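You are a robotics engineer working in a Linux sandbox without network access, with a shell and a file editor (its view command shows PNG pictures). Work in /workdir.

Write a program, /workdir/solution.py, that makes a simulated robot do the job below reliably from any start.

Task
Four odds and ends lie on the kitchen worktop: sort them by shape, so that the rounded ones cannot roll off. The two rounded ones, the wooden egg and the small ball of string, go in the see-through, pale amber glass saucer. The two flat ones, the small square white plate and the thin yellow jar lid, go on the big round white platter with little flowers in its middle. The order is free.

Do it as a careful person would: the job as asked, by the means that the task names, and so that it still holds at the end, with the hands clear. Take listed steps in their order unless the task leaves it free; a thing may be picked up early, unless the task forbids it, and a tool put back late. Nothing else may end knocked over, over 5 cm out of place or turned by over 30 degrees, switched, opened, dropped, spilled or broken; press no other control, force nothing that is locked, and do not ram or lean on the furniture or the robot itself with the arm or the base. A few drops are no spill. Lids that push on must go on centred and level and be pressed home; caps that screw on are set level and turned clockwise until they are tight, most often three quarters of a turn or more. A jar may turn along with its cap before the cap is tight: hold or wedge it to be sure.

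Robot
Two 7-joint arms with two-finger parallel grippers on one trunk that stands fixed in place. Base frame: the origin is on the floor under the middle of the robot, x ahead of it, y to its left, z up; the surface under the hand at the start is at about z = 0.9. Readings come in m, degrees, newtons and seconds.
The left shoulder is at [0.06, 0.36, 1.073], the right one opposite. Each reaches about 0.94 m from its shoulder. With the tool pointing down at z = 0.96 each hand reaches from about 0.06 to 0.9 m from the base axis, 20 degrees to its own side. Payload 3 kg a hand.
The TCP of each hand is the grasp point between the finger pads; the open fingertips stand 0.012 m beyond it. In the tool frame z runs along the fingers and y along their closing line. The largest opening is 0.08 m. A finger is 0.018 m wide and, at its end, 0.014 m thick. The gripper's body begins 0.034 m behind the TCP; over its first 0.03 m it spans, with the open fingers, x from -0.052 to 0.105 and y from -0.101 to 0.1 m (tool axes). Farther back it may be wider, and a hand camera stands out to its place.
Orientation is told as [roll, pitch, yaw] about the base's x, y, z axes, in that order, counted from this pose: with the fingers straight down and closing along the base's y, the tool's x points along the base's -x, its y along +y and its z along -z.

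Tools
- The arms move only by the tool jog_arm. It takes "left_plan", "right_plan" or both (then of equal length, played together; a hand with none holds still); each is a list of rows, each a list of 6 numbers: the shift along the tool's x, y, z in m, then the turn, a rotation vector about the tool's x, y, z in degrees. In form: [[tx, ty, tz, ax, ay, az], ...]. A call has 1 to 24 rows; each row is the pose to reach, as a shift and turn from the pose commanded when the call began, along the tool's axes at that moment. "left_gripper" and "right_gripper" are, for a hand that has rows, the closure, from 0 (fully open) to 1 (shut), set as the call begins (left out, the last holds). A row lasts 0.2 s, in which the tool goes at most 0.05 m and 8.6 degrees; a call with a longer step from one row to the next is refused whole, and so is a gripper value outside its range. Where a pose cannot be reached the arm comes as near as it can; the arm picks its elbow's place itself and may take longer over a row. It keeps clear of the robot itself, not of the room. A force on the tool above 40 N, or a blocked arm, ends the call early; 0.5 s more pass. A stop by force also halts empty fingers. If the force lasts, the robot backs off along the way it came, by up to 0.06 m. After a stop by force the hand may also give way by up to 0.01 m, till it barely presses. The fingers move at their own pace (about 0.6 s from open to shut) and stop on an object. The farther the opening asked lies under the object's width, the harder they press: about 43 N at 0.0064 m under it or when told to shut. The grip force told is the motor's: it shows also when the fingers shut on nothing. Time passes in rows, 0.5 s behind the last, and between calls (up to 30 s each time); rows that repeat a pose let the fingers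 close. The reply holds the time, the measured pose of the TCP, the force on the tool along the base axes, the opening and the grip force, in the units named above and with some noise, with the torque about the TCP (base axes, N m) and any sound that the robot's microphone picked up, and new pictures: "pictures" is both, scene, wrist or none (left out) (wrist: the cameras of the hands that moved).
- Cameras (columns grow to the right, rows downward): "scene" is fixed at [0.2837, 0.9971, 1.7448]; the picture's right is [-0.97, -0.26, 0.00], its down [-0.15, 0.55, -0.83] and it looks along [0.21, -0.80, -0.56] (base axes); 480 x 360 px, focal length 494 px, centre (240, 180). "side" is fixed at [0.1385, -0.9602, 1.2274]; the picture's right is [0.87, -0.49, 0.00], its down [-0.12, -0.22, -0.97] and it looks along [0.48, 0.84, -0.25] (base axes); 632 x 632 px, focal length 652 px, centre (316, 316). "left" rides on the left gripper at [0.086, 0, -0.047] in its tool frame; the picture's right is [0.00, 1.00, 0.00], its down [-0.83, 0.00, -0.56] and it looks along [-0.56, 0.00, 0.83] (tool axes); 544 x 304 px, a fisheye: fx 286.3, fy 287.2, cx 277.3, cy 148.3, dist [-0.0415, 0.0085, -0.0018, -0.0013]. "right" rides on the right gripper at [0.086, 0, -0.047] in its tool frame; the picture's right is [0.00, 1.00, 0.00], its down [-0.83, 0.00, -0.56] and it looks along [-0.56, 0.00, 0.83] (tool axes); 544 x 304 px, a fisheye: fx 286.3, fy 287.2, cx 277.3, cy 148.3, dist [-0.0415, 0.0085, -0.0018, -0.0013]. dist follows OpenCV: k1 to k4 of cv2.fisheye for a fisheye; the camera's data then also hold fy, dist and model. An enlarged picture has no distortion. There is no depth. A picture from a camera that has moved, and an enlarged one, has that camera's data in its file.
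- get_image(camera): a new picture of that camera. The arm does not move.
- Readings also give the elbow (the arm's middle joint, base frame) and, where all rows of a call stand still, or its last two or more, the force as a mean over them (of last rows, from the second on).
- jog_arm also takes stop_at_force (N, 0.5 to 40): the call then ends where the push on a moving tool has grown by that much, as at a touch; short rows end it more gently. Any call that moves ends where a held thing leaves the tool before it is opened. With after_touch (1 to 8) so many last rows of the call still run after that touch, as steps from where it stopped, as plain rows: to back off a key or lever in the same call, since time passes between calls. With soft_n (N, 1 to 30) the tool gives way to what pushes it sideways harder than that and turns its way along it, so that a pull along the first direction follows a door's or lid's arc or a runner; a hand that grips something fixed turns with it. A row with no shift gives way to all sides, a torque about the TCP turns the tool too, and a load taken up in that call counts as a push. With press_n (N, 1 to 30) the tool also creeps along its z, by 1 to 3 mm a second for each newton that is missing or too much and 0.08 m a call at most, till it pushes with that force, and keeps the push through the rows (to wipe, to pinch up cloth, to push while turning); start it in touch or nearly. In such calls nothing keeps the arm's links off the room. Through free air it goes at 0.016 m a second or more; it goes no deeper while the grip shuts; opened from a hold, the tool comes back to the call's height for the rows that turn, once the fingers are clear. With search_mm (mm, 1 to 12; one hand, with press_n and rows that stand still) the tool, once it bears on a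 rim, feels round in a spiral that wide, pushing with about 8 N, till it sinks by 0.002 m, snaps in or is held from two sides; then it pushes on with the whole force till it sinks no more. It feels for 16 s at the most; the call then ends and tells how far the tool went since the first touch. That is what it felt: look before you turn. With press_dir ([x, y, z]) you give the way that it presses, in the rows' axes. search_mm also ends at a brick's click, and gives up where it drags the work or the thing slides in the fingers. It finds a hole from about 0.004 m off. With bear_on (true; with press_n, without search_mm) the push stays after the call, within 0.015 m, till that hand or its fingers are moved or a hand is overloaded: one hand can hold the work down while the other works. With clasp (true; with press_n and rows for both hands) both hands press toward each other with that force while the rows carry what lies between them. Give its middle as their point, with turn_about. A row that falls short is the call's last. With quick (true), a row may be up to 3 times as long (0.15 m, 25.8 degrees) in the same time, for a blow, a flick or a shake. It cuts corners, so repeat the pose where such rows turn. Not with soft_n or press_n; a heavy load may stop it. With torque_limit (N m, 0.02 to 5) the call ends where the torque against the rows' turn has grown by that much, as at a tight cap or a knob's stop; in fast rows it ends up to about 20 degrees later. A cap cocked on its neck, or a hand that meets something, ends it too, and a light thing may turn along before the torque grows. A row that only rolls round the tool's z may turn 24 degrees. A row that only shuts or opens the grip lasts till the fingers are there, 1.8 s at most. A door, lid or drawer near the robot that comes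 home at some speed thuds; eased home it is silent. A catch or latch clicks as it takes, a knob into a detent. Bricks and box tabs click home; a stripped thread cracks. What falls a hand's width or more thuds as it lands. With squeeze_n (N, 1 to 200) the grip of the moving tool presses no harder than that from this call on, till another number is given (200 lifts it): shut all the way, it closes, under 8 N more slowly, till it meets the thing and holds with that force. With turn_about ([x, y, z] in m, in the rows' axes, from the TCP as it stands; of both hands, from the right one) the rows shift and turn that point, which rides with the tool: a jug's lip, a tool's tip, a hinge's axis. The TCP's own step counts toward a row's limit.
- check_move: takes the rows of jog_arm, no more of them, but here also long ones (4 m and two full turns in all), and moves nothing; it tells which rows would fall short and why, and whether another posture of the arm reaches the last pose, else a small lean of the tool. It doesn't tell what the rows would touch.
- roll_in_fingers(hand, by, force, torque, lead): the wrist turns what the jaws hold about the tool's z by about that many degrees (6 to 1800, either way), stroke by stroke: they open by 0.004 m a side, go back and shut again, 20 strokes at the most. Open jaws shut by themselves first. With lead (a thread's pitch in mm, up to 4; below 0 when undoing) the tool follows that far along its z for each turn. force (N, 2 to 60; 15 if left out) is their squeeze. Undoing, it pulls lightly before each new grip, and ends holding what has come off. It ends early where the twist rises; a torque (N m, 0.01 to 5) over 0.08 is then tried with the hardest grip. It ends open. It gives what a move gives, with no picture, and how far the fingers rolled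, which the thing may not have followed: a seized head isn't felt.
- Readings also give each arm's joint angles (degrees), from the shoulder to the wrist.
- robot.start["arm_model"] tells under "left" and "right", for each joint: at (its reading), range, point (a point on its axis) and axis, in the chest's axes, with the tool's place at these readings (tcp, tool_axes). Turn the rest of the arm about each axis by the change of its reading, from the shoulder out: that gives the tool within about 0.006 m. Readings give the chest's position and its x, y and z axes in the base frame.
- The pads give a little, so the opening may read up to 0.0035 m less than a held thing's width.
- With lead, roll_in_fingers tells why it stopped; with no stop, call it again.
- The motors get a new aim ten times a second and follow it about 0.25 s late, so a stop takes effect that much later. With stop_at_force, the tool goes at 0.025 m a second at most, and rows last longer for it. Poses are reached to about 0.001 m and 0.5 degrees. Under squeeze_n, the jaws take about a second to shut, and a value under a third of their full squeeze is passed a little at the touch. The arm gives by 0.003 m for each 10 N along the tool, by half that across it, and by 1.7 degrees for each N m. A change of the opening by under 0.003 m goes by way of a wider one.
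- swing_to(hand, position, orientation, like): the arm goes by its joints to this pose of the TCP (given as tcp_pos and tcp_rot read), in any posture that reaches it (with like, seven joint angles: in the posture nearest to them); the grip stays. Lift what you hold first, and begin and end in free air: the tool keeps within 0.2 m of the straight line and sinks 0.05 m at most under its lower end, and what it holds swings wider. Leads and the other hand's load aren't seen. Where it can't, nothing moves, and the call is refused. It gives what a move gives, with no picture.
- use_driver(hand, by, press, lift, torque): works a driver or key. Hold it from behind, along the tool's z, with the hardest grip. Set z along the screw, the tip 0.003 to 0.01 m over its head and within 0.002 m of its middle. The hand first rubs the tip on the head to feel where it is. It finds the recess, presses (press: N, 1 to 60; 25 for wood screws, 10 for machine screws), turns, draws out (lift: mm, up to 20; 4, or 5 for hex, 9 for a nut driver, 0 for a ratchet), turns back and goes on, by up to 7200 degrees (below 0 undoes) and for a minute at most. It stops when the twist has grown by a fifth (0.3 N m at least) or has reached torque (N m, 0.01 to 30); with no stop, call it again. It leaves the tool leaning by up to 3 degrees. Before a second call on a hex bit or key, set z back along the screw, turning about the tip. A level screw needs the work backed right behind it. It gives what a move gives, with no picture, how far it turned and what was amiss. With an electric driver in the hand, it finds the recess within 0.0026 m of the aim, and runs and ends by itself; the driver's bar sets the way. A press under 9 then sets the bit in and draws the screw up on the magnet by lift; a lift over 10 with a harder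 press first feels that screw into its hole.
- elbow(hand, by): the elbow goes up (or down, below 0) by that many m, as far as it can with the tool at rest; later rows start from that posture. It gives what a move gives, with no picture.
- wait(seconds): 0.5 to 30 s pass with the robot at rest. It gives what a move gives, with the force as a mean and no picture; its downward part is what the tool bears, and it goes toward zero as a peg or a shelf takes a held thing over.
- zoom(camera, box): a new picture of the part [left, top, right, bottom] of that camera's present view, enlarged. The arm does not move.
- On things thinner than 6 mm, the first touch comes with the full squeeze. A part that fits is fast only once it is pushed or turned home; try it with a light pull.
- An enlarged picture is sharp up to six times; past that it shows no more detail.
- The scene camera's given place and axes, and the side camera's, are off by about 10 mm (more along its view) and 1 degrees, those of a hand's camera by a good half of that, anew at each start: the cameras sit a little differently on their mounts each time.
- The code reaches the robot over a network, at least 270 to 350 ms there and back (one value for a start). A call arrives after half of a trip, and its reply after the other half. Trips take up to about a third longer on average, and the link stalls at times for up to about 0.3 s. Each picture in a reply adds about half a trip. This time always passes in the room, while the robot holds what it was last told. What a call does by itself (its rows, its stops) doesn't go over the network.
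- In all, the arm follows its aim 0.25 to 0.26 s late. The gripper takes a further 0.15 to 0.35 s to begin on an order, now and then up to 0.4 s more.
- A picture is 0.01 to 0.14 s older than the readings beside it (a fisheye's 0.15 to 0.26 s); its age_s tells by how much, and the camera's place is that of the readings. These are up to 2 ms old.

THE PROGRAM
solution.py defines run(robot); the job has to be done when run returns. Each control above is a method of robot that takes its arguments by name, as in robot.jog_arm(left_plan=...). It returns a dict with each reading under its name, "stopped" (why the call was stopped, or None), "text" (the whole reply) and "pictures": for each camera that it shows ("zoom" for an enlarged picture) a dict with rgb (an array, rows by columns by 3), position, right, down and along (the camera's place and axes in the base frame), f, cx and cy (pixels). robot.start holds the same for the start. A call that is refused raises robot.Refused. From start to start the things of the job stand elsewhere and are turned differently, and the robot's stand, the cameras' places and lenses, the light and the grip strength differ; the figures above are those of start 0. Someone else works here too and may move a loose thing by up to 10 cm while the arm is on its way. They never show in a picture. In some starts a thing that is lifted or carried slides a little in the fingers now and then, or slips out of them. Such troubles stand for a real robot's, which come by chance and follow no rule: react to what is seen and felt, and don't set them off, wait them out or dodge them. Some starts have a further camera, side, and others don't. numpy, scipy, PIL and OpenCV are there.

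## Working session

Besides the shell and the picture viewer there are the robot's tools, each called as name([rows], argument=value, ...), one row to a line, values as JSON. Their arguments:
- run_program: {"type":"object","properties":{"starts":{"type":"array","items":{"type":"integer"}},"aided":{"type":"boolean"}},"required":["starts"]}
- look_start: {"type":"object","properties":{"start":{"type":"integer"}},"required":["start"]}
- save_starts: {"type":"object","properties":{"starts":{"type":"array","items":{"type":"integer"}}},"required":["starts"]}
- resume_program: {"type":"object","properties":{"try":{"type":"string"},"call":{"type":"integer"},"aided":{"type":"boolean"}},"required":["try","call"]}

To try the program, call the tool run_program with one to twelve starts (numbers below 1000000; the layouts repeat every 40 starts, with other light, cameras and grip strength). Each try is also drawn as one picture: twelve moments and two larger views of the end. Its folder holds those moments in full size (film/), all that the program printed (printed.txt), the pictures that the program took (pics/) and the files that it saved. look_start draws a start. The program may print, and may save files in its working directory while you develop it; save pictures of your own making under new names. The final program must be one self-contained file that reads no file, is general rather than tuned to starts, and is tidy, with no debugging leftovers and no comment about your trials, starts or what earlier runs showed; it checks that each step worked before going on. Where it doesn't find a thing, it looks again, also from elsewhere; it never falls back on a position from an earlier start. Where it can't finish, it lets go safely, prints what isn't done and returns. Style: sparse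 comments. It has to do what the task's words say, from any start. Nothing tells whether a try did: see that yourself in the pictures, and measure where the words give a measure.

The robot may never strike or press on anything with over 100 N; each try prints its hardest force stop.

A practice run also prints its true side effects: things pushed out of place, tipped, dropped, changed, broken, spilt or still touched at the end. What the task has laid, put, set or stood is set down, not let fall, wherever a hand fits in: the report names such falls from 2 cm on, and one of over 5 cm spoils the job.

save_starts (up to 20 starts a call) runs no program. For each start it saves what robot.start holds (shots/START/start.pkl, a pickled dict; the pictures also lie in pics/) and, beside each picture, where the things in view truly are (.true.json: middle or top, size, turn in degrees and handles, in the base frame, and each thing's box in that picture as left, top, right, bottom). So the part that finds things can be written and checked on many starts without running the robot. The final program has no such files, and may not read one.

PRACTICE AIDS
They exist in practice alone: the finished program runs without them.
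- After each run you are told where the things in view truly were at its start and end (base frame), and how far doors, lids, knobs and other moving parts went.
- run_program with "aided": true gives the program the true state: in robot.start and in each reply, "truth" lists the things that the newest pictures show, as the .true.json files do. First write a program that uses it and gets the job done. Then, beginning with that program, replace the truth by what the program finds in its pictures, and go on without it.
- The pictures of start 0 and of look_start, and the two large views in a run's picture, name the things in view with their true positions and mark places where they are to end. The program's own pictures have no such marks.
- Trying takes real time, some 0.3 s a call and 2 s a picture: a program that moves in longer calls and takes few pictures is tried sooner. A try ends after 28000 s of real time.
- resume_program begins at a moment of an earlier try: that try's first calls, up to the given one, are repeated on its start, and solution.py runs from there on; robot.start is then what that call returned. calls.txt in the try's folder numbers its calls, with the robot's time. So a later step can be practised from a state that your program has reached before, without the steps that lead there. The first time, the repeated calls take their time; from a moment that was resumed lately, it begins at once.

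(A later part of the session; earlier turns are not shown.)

run_program(starts=[270,271,272,273,274,275,276,277,278,279])

```text
start 270: the program ran to its end; ended at 543 s after 234 calls; force stops 0; side effects: none; picture: runs/034_start270/film.png
truly, at the start (base frame, m): darning egg middle [0.693, -0.229, 0.92], turned 5.0 degrees; amber glass saucer middle [0.633, -0.063, 0.911], turned 180.0 degrees; small ball of kitchen string middle [0.84, -0.179, 0.921], turned -106.0 degrees; pulp tray middle [0.6, -0.21, 0.905], turned 180.0 degrees; floral cake platter middle [0.703, -0.428, 0.911], turned 180.0 degrees; spare jar lid middle [0.668, 0.296, 0.905], turned -166.0 degrees; murex shell middle [0.858, 0.015, 0.963], turned -118.0 degrees; washing machine temperature dial middle [0.539, 0.139, 0.774], turned to -0.0 degrees (shut 0.0, open 210.0); wicker table mat middle [0.87, 0.035, 0.904], turned 180.0 degrees; washing machine programme dial middle [0.539, 0.044, 0.772], turned to -0.0 degrees (shut 0.0, open 210.0); washing machine spin dial middle [0.539, 0.214, 0.774], turned to -0.0 degrees (shut 0.0, open 90.0); cheese cube middle [0.66, 0.44, 0.919], turned 162.0 degrees; cheese cube middle [0.71, 0.44, 0.919], turned -171.0 degrees; washing machine start button middle [0.544, 0.294, 0.772], slid to -0.0 (shut 0.0, open 0.004); upturned steel saucepan middle [0.519, -0.663, 0.962], turned 156.0 degrees; small cheese board middle [0.71, 0.44, 0.904], turned -90.0 degrees
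truly, at the end (base frame, m): darning egg middle [0.633, -0.052, 0.925], turned 5.0 degrees; amber glass saucer middle [0.633, -0.063, 0.911], turned -180.0 degrees; small ball of kitchen string middle [0.661, -0.091, 0.926], turned -122.0 degrees; pulp tray middle [0.704, -0.391, 0.911], turned -180.0 degrees; floral cake platter middle [0.703, -0.428, 0.911], turned -180.0 degrees; spare jar lid middle [0.68, -0.483, 0.911], turned -153.0 degrees; cheese cube middle [0.66, 0.44, 0.919], turned 162.0 degrees; upturned steel saucepan middle [0.519, -0.663, 0.962], turned 156.0 degrees; cheese saucer middle [0.64, 0.57, 0.907], turned -90.0 degrees; dishwasher programme dial middle [0.539, -0.429, 0.782], turned to 0.0 degrees (shut 0.0, open 210.0); cheese grater crank middle [0.737, 0.555, 1.042], turned to -0.1 degrees (shut 0.0, open 360.0); left tilt-out flap middle [0.265, -0.563, 0.787], turned to -0.0 degrees (shut 0.0, open 40.0); cheese cube middle [0.71, 0.44, 0.919], turned -171.0 degrees; small cheese board middle [0.71, 0.44, 0.904], turned -90.0 degrees
truly, parts that move: washing machine temperature dial turns from 0 (shut) to 210 (open) degrees: -0 at the start, -0 to -0 on the way, -0 at the end; washing machine programme dial turns from 0 (shut) to 210 (open) degrees: -0 at the start, -0 to -0 on the way, -0 at the end; washing machine spin dial turns from 0 (shut) to 90 (open) degrees: -0 at the start, -0 to -0 on the way, -0 at the end; washing machine start button slides from 0 (shut) to 4 (open) mm: -0 at the start, -0 to -0 on the way, -0 at the end; dishwasher programme dial turns from 0 (shut) to 210 (open) degrees: 0 at the start, 0 to 0 on the way, 0 at the end; left tilt-out flap turns from 0 (shut) to 40 (open) degrees: -0 at the start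, -0 to -0 on the way, -0 at the end; cheese grater crank turns from 0 (shut) to 360 (open) degrees: -0.1 at the start, -0.1 to -0.1 on the way, -0.1 at the end; dishwasher load dial turns from 0 (shut) to 90 (open) degrees: 0 at the start, 0 to 0 on the way, 0 at the end
Setback: the right arm did not get through: stopped in row 20 (right hand): the held thing left the tool; the commanded pose is now the measured one.
Done: the square plate lies in its place, the platter.
Done: the yellow lid lies in its place, the platter.
Done: the wooden egg lies in its place, the glass saucer.
Done: the ball of string lies in its place, the glass saucer.

start 271: the program ran to its end; ended at 436 s after 207 calls; force stops 0; side effects: none; picture: runs/034_start271/film.png
truly, at the start (base frame, m): darning egg middle [0.713, -0.22, 0.92], turned 70.0 degrees; amber glass saucer middle [0.651, -0.048, 0.911], turned -85.0 degrees; small ball of kitchen string middle [0.846, -0.191, 0.921], turned -46.0 degrees; pulp tray middle [0.6, -0.21, 0.905], turned -180.0 degrees; floral cake platter middle [0.703, -0.428, 0.911], turned -180.0 degrees; spare jar lid middle [0.626, 0.307, 0.905], turned 132.0 degrees; dishwasher programme dial middle [0.539, -0.429, 0.782], turned to 0.0 degrees (shut 0.0, open 210.0); honey dipper middle [0.869, -0.555, 1.087], turned -140.0 degrees; upturned steel saucepan middle [0.52, -0.663, 0.962], turned 156.0 degrees; dishwasher load dial middle [0.539, -0.149, 0.768], turned to 0.0 degrees (shut 0.0, open 90.0); washing machine temperature dial middle [0.539, 0.139, 0.774], turned to -0.0 degrees (shut 0.0, open 210.0); murex shell middle [0.858, 0.016, 0.963], turned -118.0 degrees; washing machine programme dial middle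 [0.539, 0.044, 0.772], turned to -0.0 degrees (shut 0.0, open 210.0)
truly, at the end (base frame, m): darning egg middle [0.651, -0.038, 0.925], turned 85.0 degrees; amber glass saucer middle [0.651, -0.048, 0.911], turned -85.0 degrees; small ball of kitchen string middle [0.664, -0.083, 0.926], turned -91.0 degrees; pulp tray middle [0.702, -0.389, 0.911], turned 180.0 degrees; floral cake platter middle [0.703, -0.428, 0.911], turned -180.0 degrees; spare jar lid middle [0.679, -0.482, 0.911], turned 162.0 degrees; cheese cube middle [0.66, 0.44, 0.919], turned 162.0 degrees; upturned steel saucepan middle [0.52, -0.663, 0.962], turned 156.0 degrees; cheese saucer middle [0.64, 0.57, 0.907], turned -90.0 degrees; cheese grater crank middle [0.737, 0.555, 1.042], turned to -0.1 degrees (shut 0.0, open 360.0); left tilt-out flap middle [0.266, -0.563, 0.787], turned to -0.0 degrees (shut 0.0, open 40.0); dishwasher programme dial middle [0.539, -0.429, 0.782], turned to 0.0 degrees (shut 0.0, open 210.0); cheese cube middle [0.71, 0.44, 0.919], turned -171.0 degrees; small cheese board middle [0.71, 0.44, 0.904], turned -90.0 degrees
truly, parts that move: dishwasher programme dial turns from 0 (shut) to 210 (open) degrees: 0 at the start, 0 to 0 on the way, 0 at the end; dishwasher load dial turns from 0 (shut) to 90 (open) degrees: 0 at the start, 0 to 0 on the way, 0 at the end; washing machine temperature dial turns from 0 (shut) to 210 (open) degrees: -0 at the start, -0 to -0 on the way, -0 at the end; washing machine programme dial turns from 0 (shut) to 210 (open) degrees: -0 at the start, -0 to -0 on the way, -0 at the end; washing machine spin dial turns from 0 (shut) to 90 (open) degrees: -0 at the start, -0 to -0 on the way, -0 at the end; left tilt-out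 flap turns from 0 (shut) to 40 (open) degrees: -0 at the start, -0 to -0 on the way, -0 at the end; cheese grater crank turns from 0 (shut) to 360 (open) degrees: -0.1 at the start, -0.1 to -0.1 on the way, -0.1 at the end; washing machine start button slides from 0 (shut) to 4 (open) mm: -0 at the start, -0 to -0 on the way, -0 at the end
Done: the square plate lies in its place, the platter.
Done: the yellow lid lies in its place, the platter.
Done: the wooden egg lies in its place, the glass saucer.
Done: the ball of string lies in its place, the glass saucer.

start 272: the program ran to its end; ended at 414 s after 205 calls; force stops 0; side effects: none; picture: runs/034_start272/film.png
truly, at the start (base frame, m): darning egg middle [0.802, -0.213, 0.92], turned -30.0 degrees; amber glass saucer middle [0.684, 0.069, 0.911], turned -145.0 degrees; small ball of kitchen string middle [0.923, -0.155, 0.921], turned -96.0 degrees; pulp tray middle [0.659, -0.212, 0.905], turned -86.0 degrees; floral cake platter middle [0.753, -0.428, 0.911], turned -180.0 degrees; spare jar lid middle [0.637, 0.311, 0.905], turned -84.0 degrees; dishwasher load dial middle [0.589, -0.149, 0.768], turned to 0.0 degrees (shut 0.0, open 90.0); washing machine temperature dial middle [0.589, 0.139, 0.774], turned to -0.0 degrees (shut 0.0, open 210.0); dishwasher programme dial middle [0.589, -0.429, 0.782], turned to 0.0 degrees (shut 0.0, open 210.0); washing machine spin dial middle [0.589, 0.214, 0.774], turned to -0.0 degrees (shut 0.0, open 90.0); washing machine programme dial middle [0.589, 0.044, 0.772], turned to -0.0 degrees (shut 0.0, open 210.0); dishwasher start button middle [0.594, -0.094, 0.755], slid to -0.0 (shut 0.0, open 0.004); washing machine start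 button middle [0.594, 0.294, 0.772], slid to -0.0 (shut 0.0, open 0.004); cheese cube middle [0.71, 0.44, 0.919], turned 162.0 degrees; murex shell middle [0.908, 0.016, 0.963], turned -118.0 degrees; cheese cube middle [0.76, 0.44, 0.919], turned -171.0 degrees
truly, at the end (base frame, m): darning egg middle [0.7, 0.083, 0.925], turned -45.0 degrees; amber glass saucer middle [0.684, 0.069, 0.911], turned -145.0 degrees; small ball of kitchen string middle [0.673, 0.031, 0.926], turned -114.0 degrees; pulp tray middle [0.749, -0.468, 0.911], turned -87.0 degrees; floral cake platter middle [0.753, -0.428, 0.911], turned 180.0 degrees; spare jar lid middle [0.752, -0.374, 0.911], turned -54.0 degrees; left tilt-out flap middle [0.316, -0.563, 0.787], turned to -0.0 degrees (shut 0.0, open 40.0); upturned steel saucepan middle [0.57, -0.663, 0.962], turned 156.0 degrees; cheese cube middle [0.71, 0.44, 0.919], turned 162.0 degrees
truly, parts that move: dishwasher load dial turns from 0 (shut) to 90 (open) degrees: 0 at the start, 0 to 0 on the way, 0 at the end; washing machine temperature dial turns from 0 (shut) to 210 (open) degrees: -0 at the start, -0 to -0 on the way, -0 at the end; dishwasher programme dial turns from 0 (shut) to 210 (open) degrees: 0 at the start, 0 to 0 on the way, 0 at the end; washing machine spin dial turns from 0 (shut) to 90 (open) degrees: -0 at the start, -0 to -0 on the way, -0 at the end; washing machine programme dial turns from 0 (shut) to 210 (open) degrees: -0 at the start, -0 to -0 on the way, -0 at the end; dishwasher start button slides from 0 (shut) to 4 (open) mm: -0 at the start, -0 to -0 on the way, -0 at the end; washing machine start button slides from 0 (shut) to 4 (open) mm: -0 at the start, -0 to -0 on the way, -0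 at the end; left tilt-out flap turns from 0 (shut) to 40 (open) degrees: -0 at the start, -0 to -0 on the way, -0 at the end
Done: the square plate lies in its place, the platter.
Done: the yellow lid lies in its place, the platter.
Done: the wooden egg lies in its place, the glass saucer.
Done: the ball of string lies in its place, the glass saucer.

start 273: the program ran to its end; ended at 428 s after 202 calls; force stops 0; side effects: none; picture: runs/034_start273/film.png
truly, at the start (base frame, m): darning egg middle [0.706, -0.255, 0.92], turned -137.0 degrees; amber glass saucer middle [0.602, -0.025, 0.911], turned 172.0 degrees; small ball of kitchen string middle [0.858, -0.291, 0.921], turned -160.0 degrees; pulp tray middle [0.6, -0.26, 0.905], turned -180.0 degrees; floral cake platter middle [0.703, -0.478, 0.911], turned -180.0 degrees; spare jar lid middle [0.743, 0.15, 0.905], turned 55.0 degrees; washing machine temperature dial middle [0.539, 0.089, 0.774], turned to -0.0 degrees (shut 0.0, open 210.0); washing machine spin dial middle [0.539, 0.164, 0.774], turned to -0.0 degrees (shut 0.0, open 90.0); upturned steel saucepan middle [0.52, -0.713, 0.962], turned 156.0 degrees; washing machine programme dial middle [0.539, -0.006, 0.772], turned to -0.0 degrees (shut 0.0, open 210.0); washing machine start button middle [0.544, 0.244, 0.772], slid to -0.0 (shut 0.0, open 0.004); cheese cube middle [0.66, 0.39, 0.919], turned 162.0 degrees; dishwasher programme dial middle [0.539, -0.479, 0.782], turned to 0.0 degrees (shut 0.0, open 210.0); cheese cube middle [0.71, 0.39, 0.919], turned -171.0 degrees; murex shell middle [0.858, -0.034, 0.963], turned -118.0 degrees; honey dipper middle [0.869, -0.605, 1.087], turned -140.0 degrees
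truly, at the end (base frame, m): darning egg middle [0.587, -0.011, 0.925], turned -137.0 degrees; amber glass saucer middle [0.602, -0.025, 0.911], turned 172.0 degrees; small ball of kitchen string middle [0.638, -0.027, 0.926], turned -159.0 degrees; pulp tray middle [0.703, -0.517, 0.911], turned 180.0 degrees; floral cake platter middle [0.703, -0.478, 0.911], turned 180.0 degrees; spare jar lid middle [0.704, -0.42, 0.911], turned 100.0 degrees; cheese cube middle [0.66, 0.39, 0.919], turned 162.0 degrees; cheese saucer middle [0.64, 0.52, 0.907], turned -90.0 degrees; cheese grater crank middle [0.737, 0.505, 1.042], turned to -0.1 degrees (shut 0.0, open 360.0); cheese cube middle [0.71, 0.39, 0.919], turned -171.0 degrees; upturned steel saucepan middle [0.52, -0.713, 0.962], turned 156.0 degrees; dishwasher programme dial middle [0.539, -0.479, 0.782], turned to 0.0 degrees (shut 0.0, open 210.0); small cheese board middle [0.71, 0.39, 0.904], turned -90.0 degrees
truly, parts that move: washing machine temperature dial turns from 0 (shut) to 210 (open) degrees: -0 at the start, -0 to -0 on the way, -0 at the end; washing machine spin dial turns from 0 (shut) to 90 (open) degrees: -0 at the start, -0 to -0 on the way, -0 at the end; washing machine programme dial turns from 0 (shut) to 210 (open) degrees: -0 at the start, -0 to -0 on the way, -0 at the end; washing machine start button slides from 0 (shut) to 4 (open) mm: -0 at the start, -0 to -0 on the way, -0 at the end; dishwasher programme dial turns from 0 (shut) to 210 (open) degrees: 0 at the start, 0 to 0 on the way, 0 at the end; cheese grater crank turns from 0 (shut) to 360 (open) degrees: -0.1 at the start, -0.1 to -0.1 on the way, -0.1 at the end; detergent drawer slides from 0 (shut) to 150 (open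) mm: 0 at the start, 0 to 0 on the way, 0 at the end; dishwasher load dial turns from 0 (shut) to 90 (open) degrees: 0 at the start, 0 to 0 on the way, 0 at the end
Done: the square plate lies in its place, the platter.
Done: the yellow lid lies in its place, the platter.
Done: the wooden egg lies in its place, the glass saucer.
Done: the ball of string lies in its place, the glass saucer.

start 274: the program ran to its end; ended at 353 s after 169 calls; force stops 0; side effects: none; picture: runs/034_start274/film.png
truly, at the start (base frame, m): darning egg middle [0.758, -0.276, 0.92], turned 150.0 degrees; amber glass saucer middle [0.683, -0.113, 0.911], turned 180.0 degrees; small ball of kitchen string middle [0.859, -0.264, 0.921], turned 119.0 degrees; pulp tray middle [0.65, -0.26, 0.905], turned -180.0 degrees; floral cake platter middle [0.753, -0.478, 0.911], turned -180.0 degrees; spare jar lid middle [0.623, 0.15, 0.905], turned 94.0 degrees; washing machine programme dial middle [0.589, -0.006, 0.772], turned to -0.0 degrees (shut 0.0, open 210.0); washing machine temperature dial middle [0.589, 0.089, 0.774], turned to -0.0 degrees (shut 0.0, open 210.0); washing machine spin dial middle [0.589, 0.164, 0.774], turned to -0.0 degrees (shut 0.0, open 90.0); dishwasher start button middle [0.594, -0.144, 0.755], slid to -0.0 (shut 0.0, open 0.004); washing machine start button middle [0.594, 0.244, 0.772], slid to -0.0 (shut 0.0, open 0.004); dishwasher load dial middle [0.589, -0.199, 0.768], turned to 0.0 degrees (shut 0.0, open 90.0); murex shell middle [0.908, -0.034, 0.963], turned -118.0 degrees
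truly, at the end (base frame, m): darning egg middle [0.696, -0.098, 0.925], turned 135.0 degrees; amber glass saucer middle [0.683, -0.113, 0.911], turned -180.0 degrees; small ball of kitchen string middle [0.65, -0.126, 0.926], turned 134.0 degrees; pulp tray middle [0.754, -0.44, 0.911], turned 180.0 degrees; floral cake platter middle [0.753, -0.478, 0.911], turned -180.0 degrees; spare jar lid middle [0.731, -0.53, 0.911], turned 124.0 degrees; cheese cube middle [0.71, 0.39, 0.919], turned 162.0 degrees; cheese saucer middle [0.69, 0.52, 0.907], turned -90.0 degrees; left tilt-out flap middle [0.316, -0.613, 0.787], turned to -0.0 degrees (shut 0.0, open 40.0)
truly, parts that move: washing machine programme dial turns from 0 (shut) to 210 (open) degrees: -0 at the start, -0 to -0 on the way, -0 at the end; washing machine temperature dial turns from 0 (shut) to 210 (open) degrees: -0 at the start, -0 to -0 on the way, -0 at the end; washing machine spin dial turns from 0 (shut) to 90 (open) degrees: -0 at the start, -0 to -0 on the way, -0 at the end; dishwasher start button slides from 0 (shut) to 4 (open) mm: -0 at the start, -0 to -0 on the way, -0 at the end; washing machine start button slides from 0 (shut) to 4 (open) mm: -0 at the start, -0 to -0 on the way, -0 at the end; dishwasher load dial turns from 0 (shut) to 90 (open) degrees: 0 at the start, 0 to 0 on the way, 0 at the end; dishwasher programme dial turns from 0 (shut) to 210 (open) degrees: 0 at the start, 0 to 0 on the way, 0 at the end; left tilt-out flap turns from 0 (shut) to 40 (open) degrees: -0 at the start, -0 to -0 on the way, -0 at the end
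Done: the square plate lies in its place, the platter.
Done: the yellow lid lies in its place, the platter.
Done: the wooden egg lies in its place, the glass saucer.
Done: the ball of string lies in its place, the glass saucer.

start 275: the program ran to its end; ended at 541 s after 230 calls; force stops 0; side effects: none; picture: runs/034_start275/film.png
truly, at the start (base frame, m): darning egg middle [0.847, -0.148, 0.92], turned -180.0 degrees; amber glass saucer middle [0.683, -0.063, 0.911], turned 180.0 degrees; small ball of kitchen string middle [0.886, -0.232, 0.921], turned 152.0 degrees; pulp tray middle [0.65, -0.21, 0.905], turned -180.0 degrees; floral cake platter middle [0.753, -0.428, 0.911], turned -180.0 degrees; spare jar lid middle [0.63, 0.286, 0.905], turned -67.0 degrees; dishwasher programme dial middle [0.589, -0.429, 0.782], turned to 0.0 degrees (shut 0.0, open 210.0); upturned steel saucepan middle [0.57, -0.663, 0.962], turned 156.0 degrees; dishwasher load dial middle [0.589, -0.149, 0.768], turned to 0.0 degrees (shut 0.0, open 90.0); washing machine temperature dial middle [0.589, 0.139, 0.774], turned to -0.0 degrees (shut 0.0, open 210.0); washing machine programme dial middle [0.589, 0.044, 0.772], turned to -0.0 degrees (shut 0.0, open 210.0)
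truly, at the end (base frame, m): darning egg middle [0.691, -0.083, 0.925], turned -150.0 degrees; amber glass saucer middle [0.683, -0.063, 0.911], turned -180.0 degrees; small ball of kitchen string middle [0.696, -0.031, 0.926], turned -148.0 degrees; pulp tray middle [0.754, -0.39, 0.911], turned 180.0 degrees; floral cake platter middle [0.753, -0.428, 0.911], turned -180.0 degrees; spare jar lid middle [0.73, -0.486, 0.911], turned -38.0 degrees; left tilt-out flap middle [0.316, -0.563, 0.787], turned to -0.0 degrees (shut 0.0, open 40.0); upturned steel saucepan middle [0.57, -0.663, 0.962], turned 156.0 degrees; cheese cube middle [0.71, 0.44, 0.919], turned 162.0 degrees
truly, parts that move: dishwasher programme dial turns from 0 (shut) to 210 (open) degrees: 0 at the start, 0 to 0 on the way, 0 at the end; dishwasher load dial turns from 0 (shut) to 90 (open) degrees: 0 at the start, 0 to 0 on the way, 0 at the end; washing machine temperature dial turns from 0 (shut) to 210 (open) degrees: -0 at the start, -0 to -0 on the way, -0 at the end; washing machine programme dial turns from 0 (shut) to 210 (open) degrees: -0 at the start, -0 to -0 on the way, -0 at the end; washing machine spin dial turns from 0 (shut) to 90 (open) degrees: -0 at the start, -0 to -0 on the way, -0 at the end; left tilt-out flap turns from 0 (shut) to 40 (open) degrees: -0 at the start, -0 to -0 on the way, -0 at the end; washing machine start button slides from 0 (shut) to 4 (open) mm: -0 at the start, -0 to -0 on the way, -0 at the end; cheese grater crank turns from 0 (shut) to 360 (open) degrees: -0.1 at the start, -0.1 to -0.1 on the way, -0.1 at the end
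Setback: the yellow lid is no longer where it was.
Done: the square plate lies in its place, the platter.
Done: the yellow lid lies in its place, the platter.
Done: the wooden egg lies in its place, the glass saucer.
Done: the ball of string lies in its place, the glass saucer.

start 276: the program ran to its end; ended at 462 s after 227 calls; force stops 0; side effects: none; picture: runs/034_start276/film.png
truly, at the start (base frame, m): darning egg middle [0.689, -0.22, 0.92], turned 7.0 degrees; amber glass saucer middle [0.616, 0.048, 0.911], turned 23.0 degrees; small ball of kitchen string middle [0.834, -0.145, 0.921], turned -100.0 degrees; pulp tray middle [0.6, -0.21, 0.905], turned -180.0 degrees; floral cake platter middle [0.703, -0.428, 0.911], turned -180.0 degrees; spare jar lid middle [0.59, 0.33, 0.905], turned 137.0 degrees; murex shell middle [0.858, 0.016, 0.963], turned -118.0 degrees; honey dipper middle [0.869, -0.555, 1.087], turned -140.0 degrees; upturned steel saucepan middle [0.52, -0.663, 0.962], turned 156.0 degrees; wicker table mat middle [0.87, 0.035, 0.904], turned -180.0 degrees; washing machine temperature dial middle [0.539, 0.139, 0.774], turned to -0.0 degrees (shut 0.0, open 210.0); dishwasher programme dial middle [0.539, -0.429, 0.782], turned to 0.0 degrees (shut 0.0, open 210.0); washing machine programme dial middle [0.539, 0.044, 0.772], turned to -0.0 degrees (shut 0.0, open 210.0); washing machine spin dial middle [0.539, 0.214, 0.774], turned to -0.0 degrees (shut 0.0, open 90.0); cheese cube middle [0.66, 0.44, 0.919], turned 162.0 degrees; pottery dove middle [0.9, -0.62, 1.118], turned -138.0 degrees
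truly, at the end (base frame, m): darning egg middle [0.615, 0.058, 0.925], turned 7.0 degrees; amber glass saucer middle [0.616, 0.048, 0.911], turned 23.0 degrees; small ball of kitchen string middle [0.601, 0.011, 0.926], turned -115.0 degrees; pulp tray middle [0.703, -0.39, 0.911], turned 180.0 degrees; floral cake platter middle [0.703, -0.428, 0.911], turned -180.0 degrees; spare jar lid middle [0.679, -0.482, 0.911], turned -148.0 degrees; cheese cube middle [0.66, 0.44, 0.919], turned 162.0 degrees; upturned steel saucepan middle [0.52, -0.663, 0.962], turned 156.0 degrees; cheese saucer middle [0.64, 0.57, 0.907], turned -90.0 degrees; cheese grater crank middle [0.737, 0.555, 1.042], turned to -0.1 degrees (shut 0.0, open 360.0); dishwasher programme dial middle [0.539, -0.429, 0.782], turned to 0.0 degrees (shut 0.0, open 210.0); left tilt-out flap middle [0.266, -0.563, 0.787], turned to -0.0 degrees (shut 0.0, open 40.0); cheese cube middle [0.71, 0.44, 0.919], turned -171.0 degrees; small cheese board middle [0.71, 0.44, 0.904], turned -90.0 degrees
truly, parts that move: washing machine temperature dial turns from 0 (shut) to 210 (open) degrees: -0 at the start, -0 to -0 on the way, -0 at the end; dishwasher programme dial turns from 0 (shut) to 210 (open) degrees: 0 at the start, 0 to 0 on the way, 0 at the end; washing machine programme dial turns from 0 (shut) to 210 (open) degrees: -0 at the start, -0 to -0 on the way, -0 at the end; washing machine spin dial turns from 0 (shut) to 90 (open) degrees: -0 at the start, -0 to -0 on the way, -0 at the end; washing machine start button slides from 0 (shut) to 4 (open) mm: -0 at the start, -0 to -0 on the way, -0 at the end; left tilt-out flap turns from 0 (shut) to 40 (open) degrees: -0 at the start, -0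 to -0 on the way, -0 at the end; cheese grater crank turns from 0 (shut) to 360 (open) degrees: -0.1 at the start, -0.1 to -0.1 on the way, -0.1 at the end; dishwasher load dial turns from 0 (shut) to 90 (open) degrees: 0 at the start, 0 to 0 on the way, 0 at the end
Setback: the square plate is not in the fingers.
Done: the square plate lies in its place, the platter.
Done: the yellow lid lies in its place, the platter.
Done: the wooden egg lies in its place, the glass saucer.
Done: the ball of string lies in its place, the glass saucer.

start 277: the program ran to its end; ended at 459 s after 206 calls; force stops 0; side effects: none; picture: runs/034_start277/film.png
truly, at the start (base frame, m): darning egg middle [0.561, 0.437, 0.92], turned 72.0 degrees; amber glass saucer middle [0.323, 0.566, 0.911], turned 157.0 degrees; small ball of kitchen string middle [0.508, 0.489, 0.921], turned 147.0 degrees; pulp tray middle [0.537, 0.311, 0.905], turned -135.0 degrees; floral cake platter middle [0.764, 0.23, 0.911], turned -135.0 degrees; spare jar lid middle [0.193, 0.718, 0.905], turned -144.0 degrees; upturned steel saucepan middle [0.801, -0.066, 0.962], turned -159.0 degrees; murex shell middle [0.56, 0.653, 0.963], turned -73.0 degrees; wicker table mat middle [0.555, 0.675, 0.904], turned -135.0 degrees; dishwasher programme dial middle [0.649, 0.114, 0.782], turned to 0.0 degrees (shut 0.0, open 210.0); small cream pot lid middle [0.881, -0.215, 0.989], turned -107.0 degrees; red patterned draining mat middle [0.895, -0.148, 0.913], turned -135.0 degrees; left tilt-out flap middle [0.55, -0.175, 0.787], turned to -0.0 degrees (shut 0.0, open 40.0); large cream pot lid middle [0.9, -0.238, 1.005], turned -107.0 degrees; washing machine programme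 dial middle [0.315, 0.448, 0.772], turned to -0.0 degrees (shut 0.0, open 210.0); washing machine temperature dial middle [0.248, 0.515, 0.774], turned to -0.0 degrees (shut 0.0, open 210.0)
truly, at the end (base frame, m): darning egg middle [0.303, 0.575, 0.925], turned 71.0 degrees; amber glass saucer middle [0.323, 0.566, 0.911], turned 157.0 degrees; small ball of kitchen string middle [0.355, 0.582, 0.926], turned 133.0 degrees; pulp tray middle [0.763, 0.191, 0.911], turned -90.0 degrees; floral cake platter middle [0.764, 0.23, 0.911], turned -135.0 degrees; spare jar lid middle [0.764, 0.289, 0.911], turned -129.0 degrees; murex shell middle [0.56, 0.653, 0.963], turned -73.0 degrees; washing machine programme dial middle [0.315, 0.448, 0.772], turned to -0.0 degrees (shut 0.0, open 210.0); dishwasher load dial middle [0.451, 0.311, 0.768], turned to 0.0 degrees (shut 0.0, open 90.0); dishwasher start button middle [0.416, 0.354, 0.755], slid to -0.0 (shut 0.0, open 0.004); watering can middle [0.405, -0.696, 0.905], turned -171.0 degrees; right tilt-out flap middle [0.214, -0.51, 0.787], turned to -0.0 degrees (shut 0.0, open 40.0); washing machine temperature dial middle [0.248, 0.515, 0.774], turned to -0.0 degrees (shut 0.0, open 210.0); wicker table mat middle [0.555, 0.675, 0.904], turned -135.0 degrees
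truly, parts that move: dishwasher programme dial turns from 0 (shut) to 210 (open) degrees: 0 at the start, 0 to 0 on the way, 0 at the end; left tilt-out flap turns from 0 (shut) to 40 (open) degrees: -0 at the start, -0 to -0 on the way, -0 at the end; washing machine programme dial turns from 0 (shut) to 210 (open) degrees: -0 at the start, -0 to -0 on the way, -0 at the end; washing machine temperature dial turns from 0 (shut) to 210 (open) degrees: -0 at the start, -0 to -0 on the way, -0 at the end; right tilt-out flap turns from 0 (shut) to 40 (open) degrees: -0 at the start, -0 to -0 on the way, -0 at the end; dishwasher load dial turns from 0 (shut) to 90 (open) degrees: 0 at the start, 0 to 0 on the way, 0 at the end; dishwasher start button slides from 0 (shut) to 4 (open) mm: -0 at the start, -0 to -0 on the way, -0 at the end; tap spout turns from 0 (shut) to 90 (open) degrees: 0 at the start, 0 to 0 on the way, 0 at the end
Setback: the wooden egg is no longer where it was.
Done: the square plate lies in its place, the platter.
Done: the yellow lid lies in its place, the platter.
Done: the wooden egg lies in its place, the glass saucer.
Done: the ball of string lies in its place, the glass saucer.

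start 278: the program ran to its end; ended at 418 s after 190 calls; force stops 0; side effects: none; picture: runs/034_start278/film.png
truly, at the start (base frame, m): darning egg middle [0.718, -0.274, 0.92], turned -7.0 degrees; amber glass saucer middle [0.621, -0.098, 0.911], turned 74.0 degrees; small ball of kitchen string middle [0.78, -0.202, 0.921], turned 65.0 degrees; pulp tray middle [0.6, -0.26, 0.905], turned -180.0 degrees; floral cake platter middle [0.703, -0.478, 0.911], turned -180.0 degrees; spare jar lid middle [0.631, 0.175, 0.905], turned -31.0 degrees; upturned steel saucepan middle [0.52, -0.713, 0.962], turned 156.0 degrees; dishwasher programme dial middle [0.539, -0.479, 0.782], turned to 0.0 degrees (shut 0.0, open 210.0); honey dipper middle [0.869, -0.605, 1.087], turned -140.0 degrees; washing machine programme dial middle [0.539, -0.006, 0.772], turned to -0.0 degrees (shut 0.0, open 210.0); washing machine temperature dial middle [0.539, 0.089, 0.774], turned to -0.0 degrees (shut 0.0, open 210.0); dishwasher load dial middle [0.539, -0.199, 0.768], turned to 0.0 degrees (shut 0.0, open 90.0)
truly, at the end (base frame, m): darning egg middle [0.627, -0.079, 0.925], turned -22.0 degrees; amber glass saucer middle [0.621, -0.098, 0.911], turned 74.0 degrees; small ball of kitchen string middle [0.607, -0.131, 0.926], turned 79.0 degrees; pulp tray middle [0.704, -0.44, 0.911], turned 180.0 degrees; floral cake platter middle [0.703, -0.478, 0.911], turned -180.0 degrees; spare jar lid middle [0.68, -0.531, 0.911], turned -1.0 degrees; cheese cube middle [0.66, 0.39, 0.919], turned 162.0 degrees; cheese saucer middle [0.64, 0.52, 0.907], turned -90.0 degrees; cheese grater crank middle [0.737, 0.505, 1.042], turned to -0.1 degrees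 (shut 0.0, open 360.0); cheese cube middle [0.71, 0.39, 0.919], turned -171.0 degrees; upturned steel saucepan middle [0.52, -0.713, 0.962], turned 156.0 degrees; dishwasher programme dial middle [0.539, -0.479, 0.782], turned to 0.0 degrees (shut 0.0, open 210.0); small cheese board middle [0.71, 0.39, 0.904], turned -90.0 degrees
truly, parts that move: dishwasher programme dial turns from 0 (shut) to 210 (open) degrees: 0 at the start, 0 to 0 on the way, 0 at the end; washing machine programme dial turns from 0 (shut) to 210 (open) degrees: -0 at the start, -0 to -0 on the way, -0 at the end; washing machine temperature dial turns from 0 (shut) to 210 (open) degrees: -0 at the start, -0 to -0 on the way, -0 at the end; dishwasher load dial turns from 0 (shut) to 90 (open) degrees: 0 at the start, 0 to 0 on the way, 0 at the end; washing machine spin dial turns from 0 (shut) to 90 (open) degrees: -0 at the start, -0 to -0 on the way, -0 at the end; left tilt-out flap turns from 0 (shut) to 40 (open) degrees: -0 at the start, -0 to -0 on the way, -0 at the end; washing machine start button slides from 0 (shut) to 4 (open) mm: -0 at the start, -0 to -0 on the way, -0 at the end; cheese grater crank turns from 0 (shut) to 360 (open) degrees: -0.1 at the start, -0.1 to -0.1 on the way, -0.1 at the end
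Done: the square plate lies in its place, the platter.
Done: the yellow lid lies in its place, the platter.
Done: the wooden egg lies in its place, the glass saucer.
Done: the ball of string lies in its place, the glass saucer.

start 279: the program ran to its end; ended at 581 s after 272 calls; force stops 0; side effects: darning egg tipped; picture: runs/034_start279/film.png
truly, at the start (base frame, m): darning egg middle [0.767, -0.23, 0.92], turned -24.0 degrees; amber glass saucer middle [0.652, -0.016, 0.911], turned -98.0 degrees; small ball of kitchen string middle [0.854, -0.171, 0.921], turned 140.0 degrees; pulp tray middle [0.6, -0.21, 0.905], turned -180.0 degrees; floral cake platter middle [0.703, -0.428, 0.911], turned -180.0 degrees; spare jar lid middle [0.615, 0.191, 0.905], turned 125.0 degrees; upturned steel saucepan middle [0.52, -0.663, 0.962], turned 156.0 degrees; dishwasher programme dial middle [0.539, -0.429, 0.782], turned to 0.0 degrees (shut 0.0, open 210.0); murex shell middle [0.858, 0.016, 0.963], turned -118.0 degrees; washing machine temperature dial middle [0.539, 0.139, 0.774], turned to -0.0 degrees (shut 0.0, open 210.0); washing machine programme dial middle [0.539, 0.044, 0.772], turned to -0.0 degrees (shut 0.0, open 210.0); wicker table mat middle [0.87, 0.035, 0.904], turned -180.0 degrees; washing machine spin dial middle [0.539, 0.214, 0.774], turned to -0.0 degrees (shut 0.0, open 90.0); dishwasher load dial middle [0.539, -0.149, 0.768], turned to 0.0 degrees (shut 0.0, open 90.0); left tilt-out flap middle [0.266, -0.563, 0.787], turned to -0.0 degrees (shut 0.0, open 40.0)
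truly, at the end (base frame, m): darning egg middle [0.676, -0.008, 0.925], turned -171.0 degrees; amber glass saucer middle [0.652, -0.016, 0.911], turned -98.0 degrees; small ball of kitchen string middle [0.62, -0.017, 0.925], turned -64.0 degrees; pulp tray middle [0.703, -0.371, 0.915], turned -103.0 degrees; floral cake platter middle [0.703, -0.428, 0.911], turned -180.0 degrees; spare jar lid middle [0.667, -0.463, 0.911], turned 126.0 degrees; cheese cube middle [0.66, 0.44, 0.919], turned 162.0 degrees; upturned steel saucepan middle [0.52, -0.663, 0.962], turned 156.0 degrees; cheese saucer middle [0.64, 0.57, 0.907], turned -90.0 degrees; dishwasher programme dial middle [0.539, -0.429, 0.782], turned to 0.0 degrees (shut 0.0, open 210.0); cheese grater crank middle [0.737, 0.555, 1.042], turned to -0.1 degrees (shut 0.0, open 360.0); left tilt-out flap middle [0.266, -0.563, 0.787], turned to -0.0 degrees (shut 0.0, open 40.0); cheese cube middle [0.71, 0.44, 0.919], turned -171.0 degrees; small cheese board middle [0.71, 0.44, 0.904], turned -90.0 degrees
truly, parts that move: dishwasher programme dial turns from 0 (shut) to 210 (open) degrees: 0 at the start, 0 to 0 on the way, 0 at the end; washing machine temperature dial turns from 0 (shut) to 210 (open) degrees: -0 at the start, -0 to -0 on the way, -0 at the end; washing machine programme dial turns from 0 (shut) to 210 (open) degrees: -0 at the start, -0 to -0 on the way, -0 at the end; washing machine spin dial turns from 0 (shut) to 90 (open) degrees: -0 at the start, -0 to -0 on the way, -0 at the end; dishwasher load dial turns from 0 (shut) to 90 (open) degrees: 0 at the start, 0 to 0 on the way, 0 at the end; left tilt-out flap turns from 0 (shut) to 40 (open) degrees: -0 at the start, -0 to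 -0 on the way, -0 at the end; washing machine start button slides from 0 (shut) to 4 (open) mm: -0 at the start, -0 to -0 on the way, -0 at the end; cheese grater crank turns from 0 (shut) to 360 (open) degrees: -0.1 at the start, -0.1 to -0.1 on the way, -0.1 at the end
Setback: the square plate is not in the fingers.
Setback: the right arm did not get through: stopped in row 6 (right hand): the held thing left the tool; the commanded pose is now the measured one.
Setback: the right arm did not get through: stopped in row 12 (right hand): the held thing left the tool; the commanded pose is now the measured one.
Setback: the right arm did not get through: stopped in row 9 (right hand): the held thing left the tool; the commanded pose is now the measured one.
Done: the square plate lies in its place, the platter.
Done: the yellow lid lies in its place, the platter.
Done: the wooden egg lies in its place, the glass saucer.
Done: the ball of string lies in its place, the glass saucer.
```

```bash
cd /workdir && cp solution.py dev/final_v10.py && cat src/c_room.py
```

```text
# ---------------------------------------------------------------------------------- the room

def solid(points, level):
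    """The points without the specks that false stereo matches leave in the air."""
    if not len(points):
        return points
    cells = tuple(np.int32((points - points.min(0)) / 0.008).T)
    filled = np.zeros(np.max(cells, 1) + 1, bool)
    filled[cells] = True
    group = ndimage.label(filled, np.ones((3, 3, 3)))[0][cells]
    size, low = np.bincount(group), np.bincount(group, points[:, 2] < level + 0.03)
    return points[(size >= np.where(low > 0, 8, 40))[group]]


class Room:
    """The worktop, what stands on it, and where the things of the job were last seen."""
    CELL, CORNER, SHAPE = 0.005, np.array([-0.1, -1.2]), (280, 480)

    def __init__(self):
        self.level = WORKTOP_Z
        self.pairs, self.spots, self.history, self.blocked_poses = [], {}, [], []
        self.points = self.raised = np.zeros((0, 3))

    def add(self, pair, limbs):
        points = pair.points
        keep = (points[:, 2] > self.level - 0.03) & (points[:, 2] < self.level + 0.5)
        keep &= (apart(points, (0, 0)) < 1.25) & (cKDTree(limbs).query(points)[0] > 0.13)
        keep = np.flatnonzero(keep)
        pair.local = pair.local[keep[thinned(points[keep], 0.004)]]
        self.pairs.append(pair)
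        self.points = np.vstack([p.points for p in self.pairs])
        heights = self.points[:, 2]
        if (abs(heights - self.level) < 0.01).sum() > 2000:
            for band in (0.02, 0.008, 0.004):
                self.level = np.median(heights[abs(heights - self.level) < band])
        raised = self.points[heights > self.level + 0.014]
        raised = raised[thinned(raised, 0.005)]
        self.raised = raised[sum(p.votes(raised) for p in self.pairs) > 0.5]

    def views(self):
        return [pair.view for pair in self.pairs[-24:]]

    def note(self, kind, spot):
        self.spots[kind] = spot
        self.history.append((kind, spot))

    def clutter(self):
        """Raised points that do not belong to a thing of the job, where it is or has been."""
        points = self.raised
        for kind, spot in self.history:
            beside = apart(points, spot) > extent(kind, ALL_ROUND).max() + 0.012
            points = points[beside | (points[:, 2] > spot[2] + 0.06)]
        return solid(points, self.level)

    def obstacles(self, *ignored):
        things = [surface(kind, spot) for kind, spot in self.spots.items() if kind not in ignored]
        return np.vstack([self.clutter(), *things])

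    def rests(self, kind, places):
        """The spots where a thing would lie at these places; a flat one tilts on a dish's rim."""
        spots = np.c_[places, np.full(len(places), self.level), np.zeros((len(places), 3))]
        span = 0.93 * kind.radius if kind in FLAT else 0.001
        for dish in DISHES:
            if kind not in DISHES and dish in self.spots:
                outward, rim = places - self.spots[dish][:2] + 1e-9, dish.radius
                middle = np.linalg.norm(outward, axis=1)
                inner = np.where((middle - span < rim) & (rim < middle), rim, middle - span)
                outer = np.where((middle <= rim) & (rim < middle + span), rim, middle + span)
                slope = (dish_height(dish, outer) - dish_height(dish, inner)) / (outer - inner)
                spots[:, 2] += dish_height(dish, inner) + slope * (middle - inner)
                spots[:, 4:] -= (kind in FLAT) * np.sin(np.arctan(slope))[:, None] * unit(outward)
        return spots

    def worktop(self, bare=False):
        """Places on the worktop, or on its bare parts, and how far inside the edges they are."""
        tolerance, hole = (0.005, 0.04) if bare else (0.03, 0.075)
        points = self.points[abs(self.points[:, 2] - self.level) < tolerance]
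        cells = np.int32((points[:, :2] - self.CORNER) / self.CELL)
        cells = cells[((cells >= 0) & (cells < self.SHAPE)).all(1)]
        seen = np.zeros(self.SHAPE, np.uint8)
        seen[tuple(cells.T)] = 1
        seen = cv2.morphologyEx(seen, cv2.MORPH_CLOSE, np.ones((int(hole / self.CELL) | 1,) * 2))
        seen = seen if bare else ndimage.binary_fill_holes(seen)
        inside = ndimage.distance_transform_edt(seen)[seen > 0] * self.CELL
        return (np.argwhere(seen) + 0.5) * self.CELL + self.CORNER, inside

    def holds(self, dish, kind):
        if dish not in self.spots or kind not in self.spots:
            return False
        return reach(kind, self.spots[kind], self.spots[dish]).max() < dish.radius - 0.004


class Space:
    """Tells how much room an arm's hand, and what it holds, has among some obstacle points."""
    ROUNDING = 0.005

    def __init__(self, arm, room, points, ample):
        self.arm, self.room, self.points, self.ample = arm, room, np.float32(points), ample
        self.tree = cKDTree(points, balanced_tree=False)

    def nearest(self, points, limit):
        return self.tree.query(points, distance_upper_bound=limit)[0]

    def distances(self, poses, gaps):
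        """From the hand at each pose to the nearest low and tall point; below 0 if inside."""
        middles, size = backed(poses, 0.11)[:, :3], 0.185 + self.ample
        around = (self.points > middles.min(0) - size) & (self.points < middles.max(0) + size)
        near, axes = self.points[around.all(1)], np.float32(rotation(poses).transpose(0, 2, 1))
        local = axes @ near.T - axes @ np.float32(poses[:, :3, None])
        local[:, 1] = abs(local[:, 1])
        boxes = np.float32(HAND_BOXES)[..., None]
        close = (local > boxes.min((0, 1)) - self.ample) & (local < boxes.max((0, 1)) + self.ample)
        which, point = np.nonzero(close.all(1))
        from_tcp = np.ascontiguousarray(local[which, :, point].T)
        from_finger = from_tcp - np.float32(np.outer((0, 0.5, 0), gaps[which]))
        cores = zip(boxes[:, 0] + self.ROUNDING, boxes[:, 1] - self.ROUNDING)
        squares = [((points - np.clip(points, *core)) ** 2).sum(0)
                   for points, core in zip([from_finger] * 2 + [from_tcp] * len(boxes), cores)]
        distances = np.full((2, len(poses)), self.ample)
        tall = np.int32(near[point, 2] > self.room.level + TALL)
        np.minimum.at(distances, (tall, which),
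                      np.sqrt(np.min(squares, 0), dtype=float) - self.ROUNDING)
        return distances

    def clearance(self, poses, gaps, load=None):
        """For each pose, the room to low things and to tall ones, up to `ample`."""
        gaps, turns = np.broadcast_to(gaps, len(poses)), rotation(poses)
        low, high = hand_boxes(gaps)
        up = turns[:, None, 2].copy()
        up[..., 1] = -abs(up[..., 1])
        lowest = poses[:, 2:3] - self.room.level + np.minimum(low * up, high * up).sum(2)
        below, beside = self.distances(poses, gaps)
        below = np.minimum(below, lowest[:, 2:].min(1))
        below[lowest[:, :2].min(1) <= 0] = -self.ROUNDING
        if load is not None:
            held = load @ turns.transpose(0, 2, 1) + poses[:, None, :3]
            below = np.minimum(below, self.nearest(held, self.ample).min(1))
        wrist = self.nearest(self.arm.wrist(poses), 0.085 + self.ample) - 0.085
        return np.c_[below, np.minimum(beside, wrist)]

    def ranked(self, poses, costs, gaps, least):
        """Indices of reachable poses with enough clearance, cheapest and roomiest first."""
        gaps = np.broadcast_to(gaps, len(poses))
        costs = costs + 1000 * np.maximum(0, self.arm.span(poses) - EASY_SPAN)
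        order = np.argsort(costs)[:np.isfinite(costs).sum()]
        order = order[self.arm.leeway(poses[order]) > 0][:4000] if len(order) else order
        waiting = []
        for first in range(0, len(order), 40):
            some = order[first:first + 40]
            while waiting and waiting[0][0] <= costs[some[0]]:
                yield heapq.heappop(waiting)[1]
            rooms = self.clearance(poses[some], gaps[some])
            tightness = 8 * (1 - rooms / self.ample) ** 2 + 600 * np.maximum(0, 0.006 - rooms)
            for j in np.flatnonzero(rooms.min(1) >= least):
                heapq.heappush(waiting, (costs[some[j]] + tightness[j].sum(), some[j]))
        while waiting:
            yield heapq.heappop(waiting)[1]

    def approachable(self, poses, costs, gaps, least):
        """As ranked, but only poses that the hand can come to and leave along its fingers."""
        gaps, backs = np.broadcast_to(gaps, len(poses)), np.linspace(0, APPROACH, 5)[1:, None]
        for blocked in self.room.blocked_poses:
            alike = (rotation(poses)[..., 1] @ rotation(blocked)[:, 1]) ** 20
            costs = costs + 15 * alike * (apart(poses, blocked) < 0.02)
        for i in self.ranked(poses, costs, gaps, least):
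            if self.clearance(backed(poses[i], backs), gaps[i]).min() >= least:
                yield i

    def ways(self, goal):
        """Waypoints to the goal, best first; what is held should stay well over the worktop."""
        ends = np.array([self.arm.pose, goal])
        outward = ends[:, :2] - self.arm.shoulder[:2]
        spare = np.maximum(np.linalg.norm(outward, axis=1, keepdims=True) - 0.36, 0)
        across = np.cross(UP, ends[1, :3] - ends[0, :3]) / (apart(*ends) + 0.01)
        asides = (0, 0.05, -0.05, 0.1, -0.1) if self.arm.held else (0,)
        ways, costs = [], []
        for rise, back, aside in product((0, 0.02, 0.05, 0.09, 0.14, 0.2), (0, 0.05, 0.11, 0.2),
                                         asides):
            corners = ends.copy()
            corners[:, 2] = np.maximum(ends[:, 2], ends[:, 2].min() + rise)
            corners[:, :2] -= np.minimum(back, spare) * unit(outward)
            bend = [shifted(corners.mean(0), aside * across)] if aside else []
            ways.append([corners[0], *bend, corners[1], goal])
            costs.append(6 * rise + back + abs(aside))
        if self.arm.held:
            places, inside = self.room.worktop()
            safe = cKDTree(np.r_[places[inside > 0.065], ends[:, :2]])
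            costs = np.add(costs, [10 * safe.query(np.array(way)[:, :2])[0].max() for way in ways])
        return [ways[i] for i in np.argsort(costs, kind="stable")]

    def route(self, goal, onward=()):
        """The best clear way to the goal, or None; it may be tight only near tight ends."""
        arm = self.arm
        ends = np.array([arm.pose, goal])
        at_ends = self.clearance(ends, arm.gap, arm.load) - 0.002
        least_leeway = min(-1.0, arm.leeway(arm.pose) - 0.2)

        def clear(way):
            poses = between([arm.pose, *way], 0.01, 5)
            from_ends = np.linalg.norm(poses[:, None, :3] - ends[:, :3], axis=2, keepdims=True)
            needed = np.minimum((at_ends + 0.1 * from_ends).min(1), 0.56 * self.ample)
            return (arm.leeway(poses).min() > least_leeway
                    and (self.clearance(poses, arm.gap, arm.load) >= needed).all())

        ways = islice(filter(clear, self.ways(goal)), 4)
        return next((way for way in ways if arm.can_follow([*way, *onward])), None)
```

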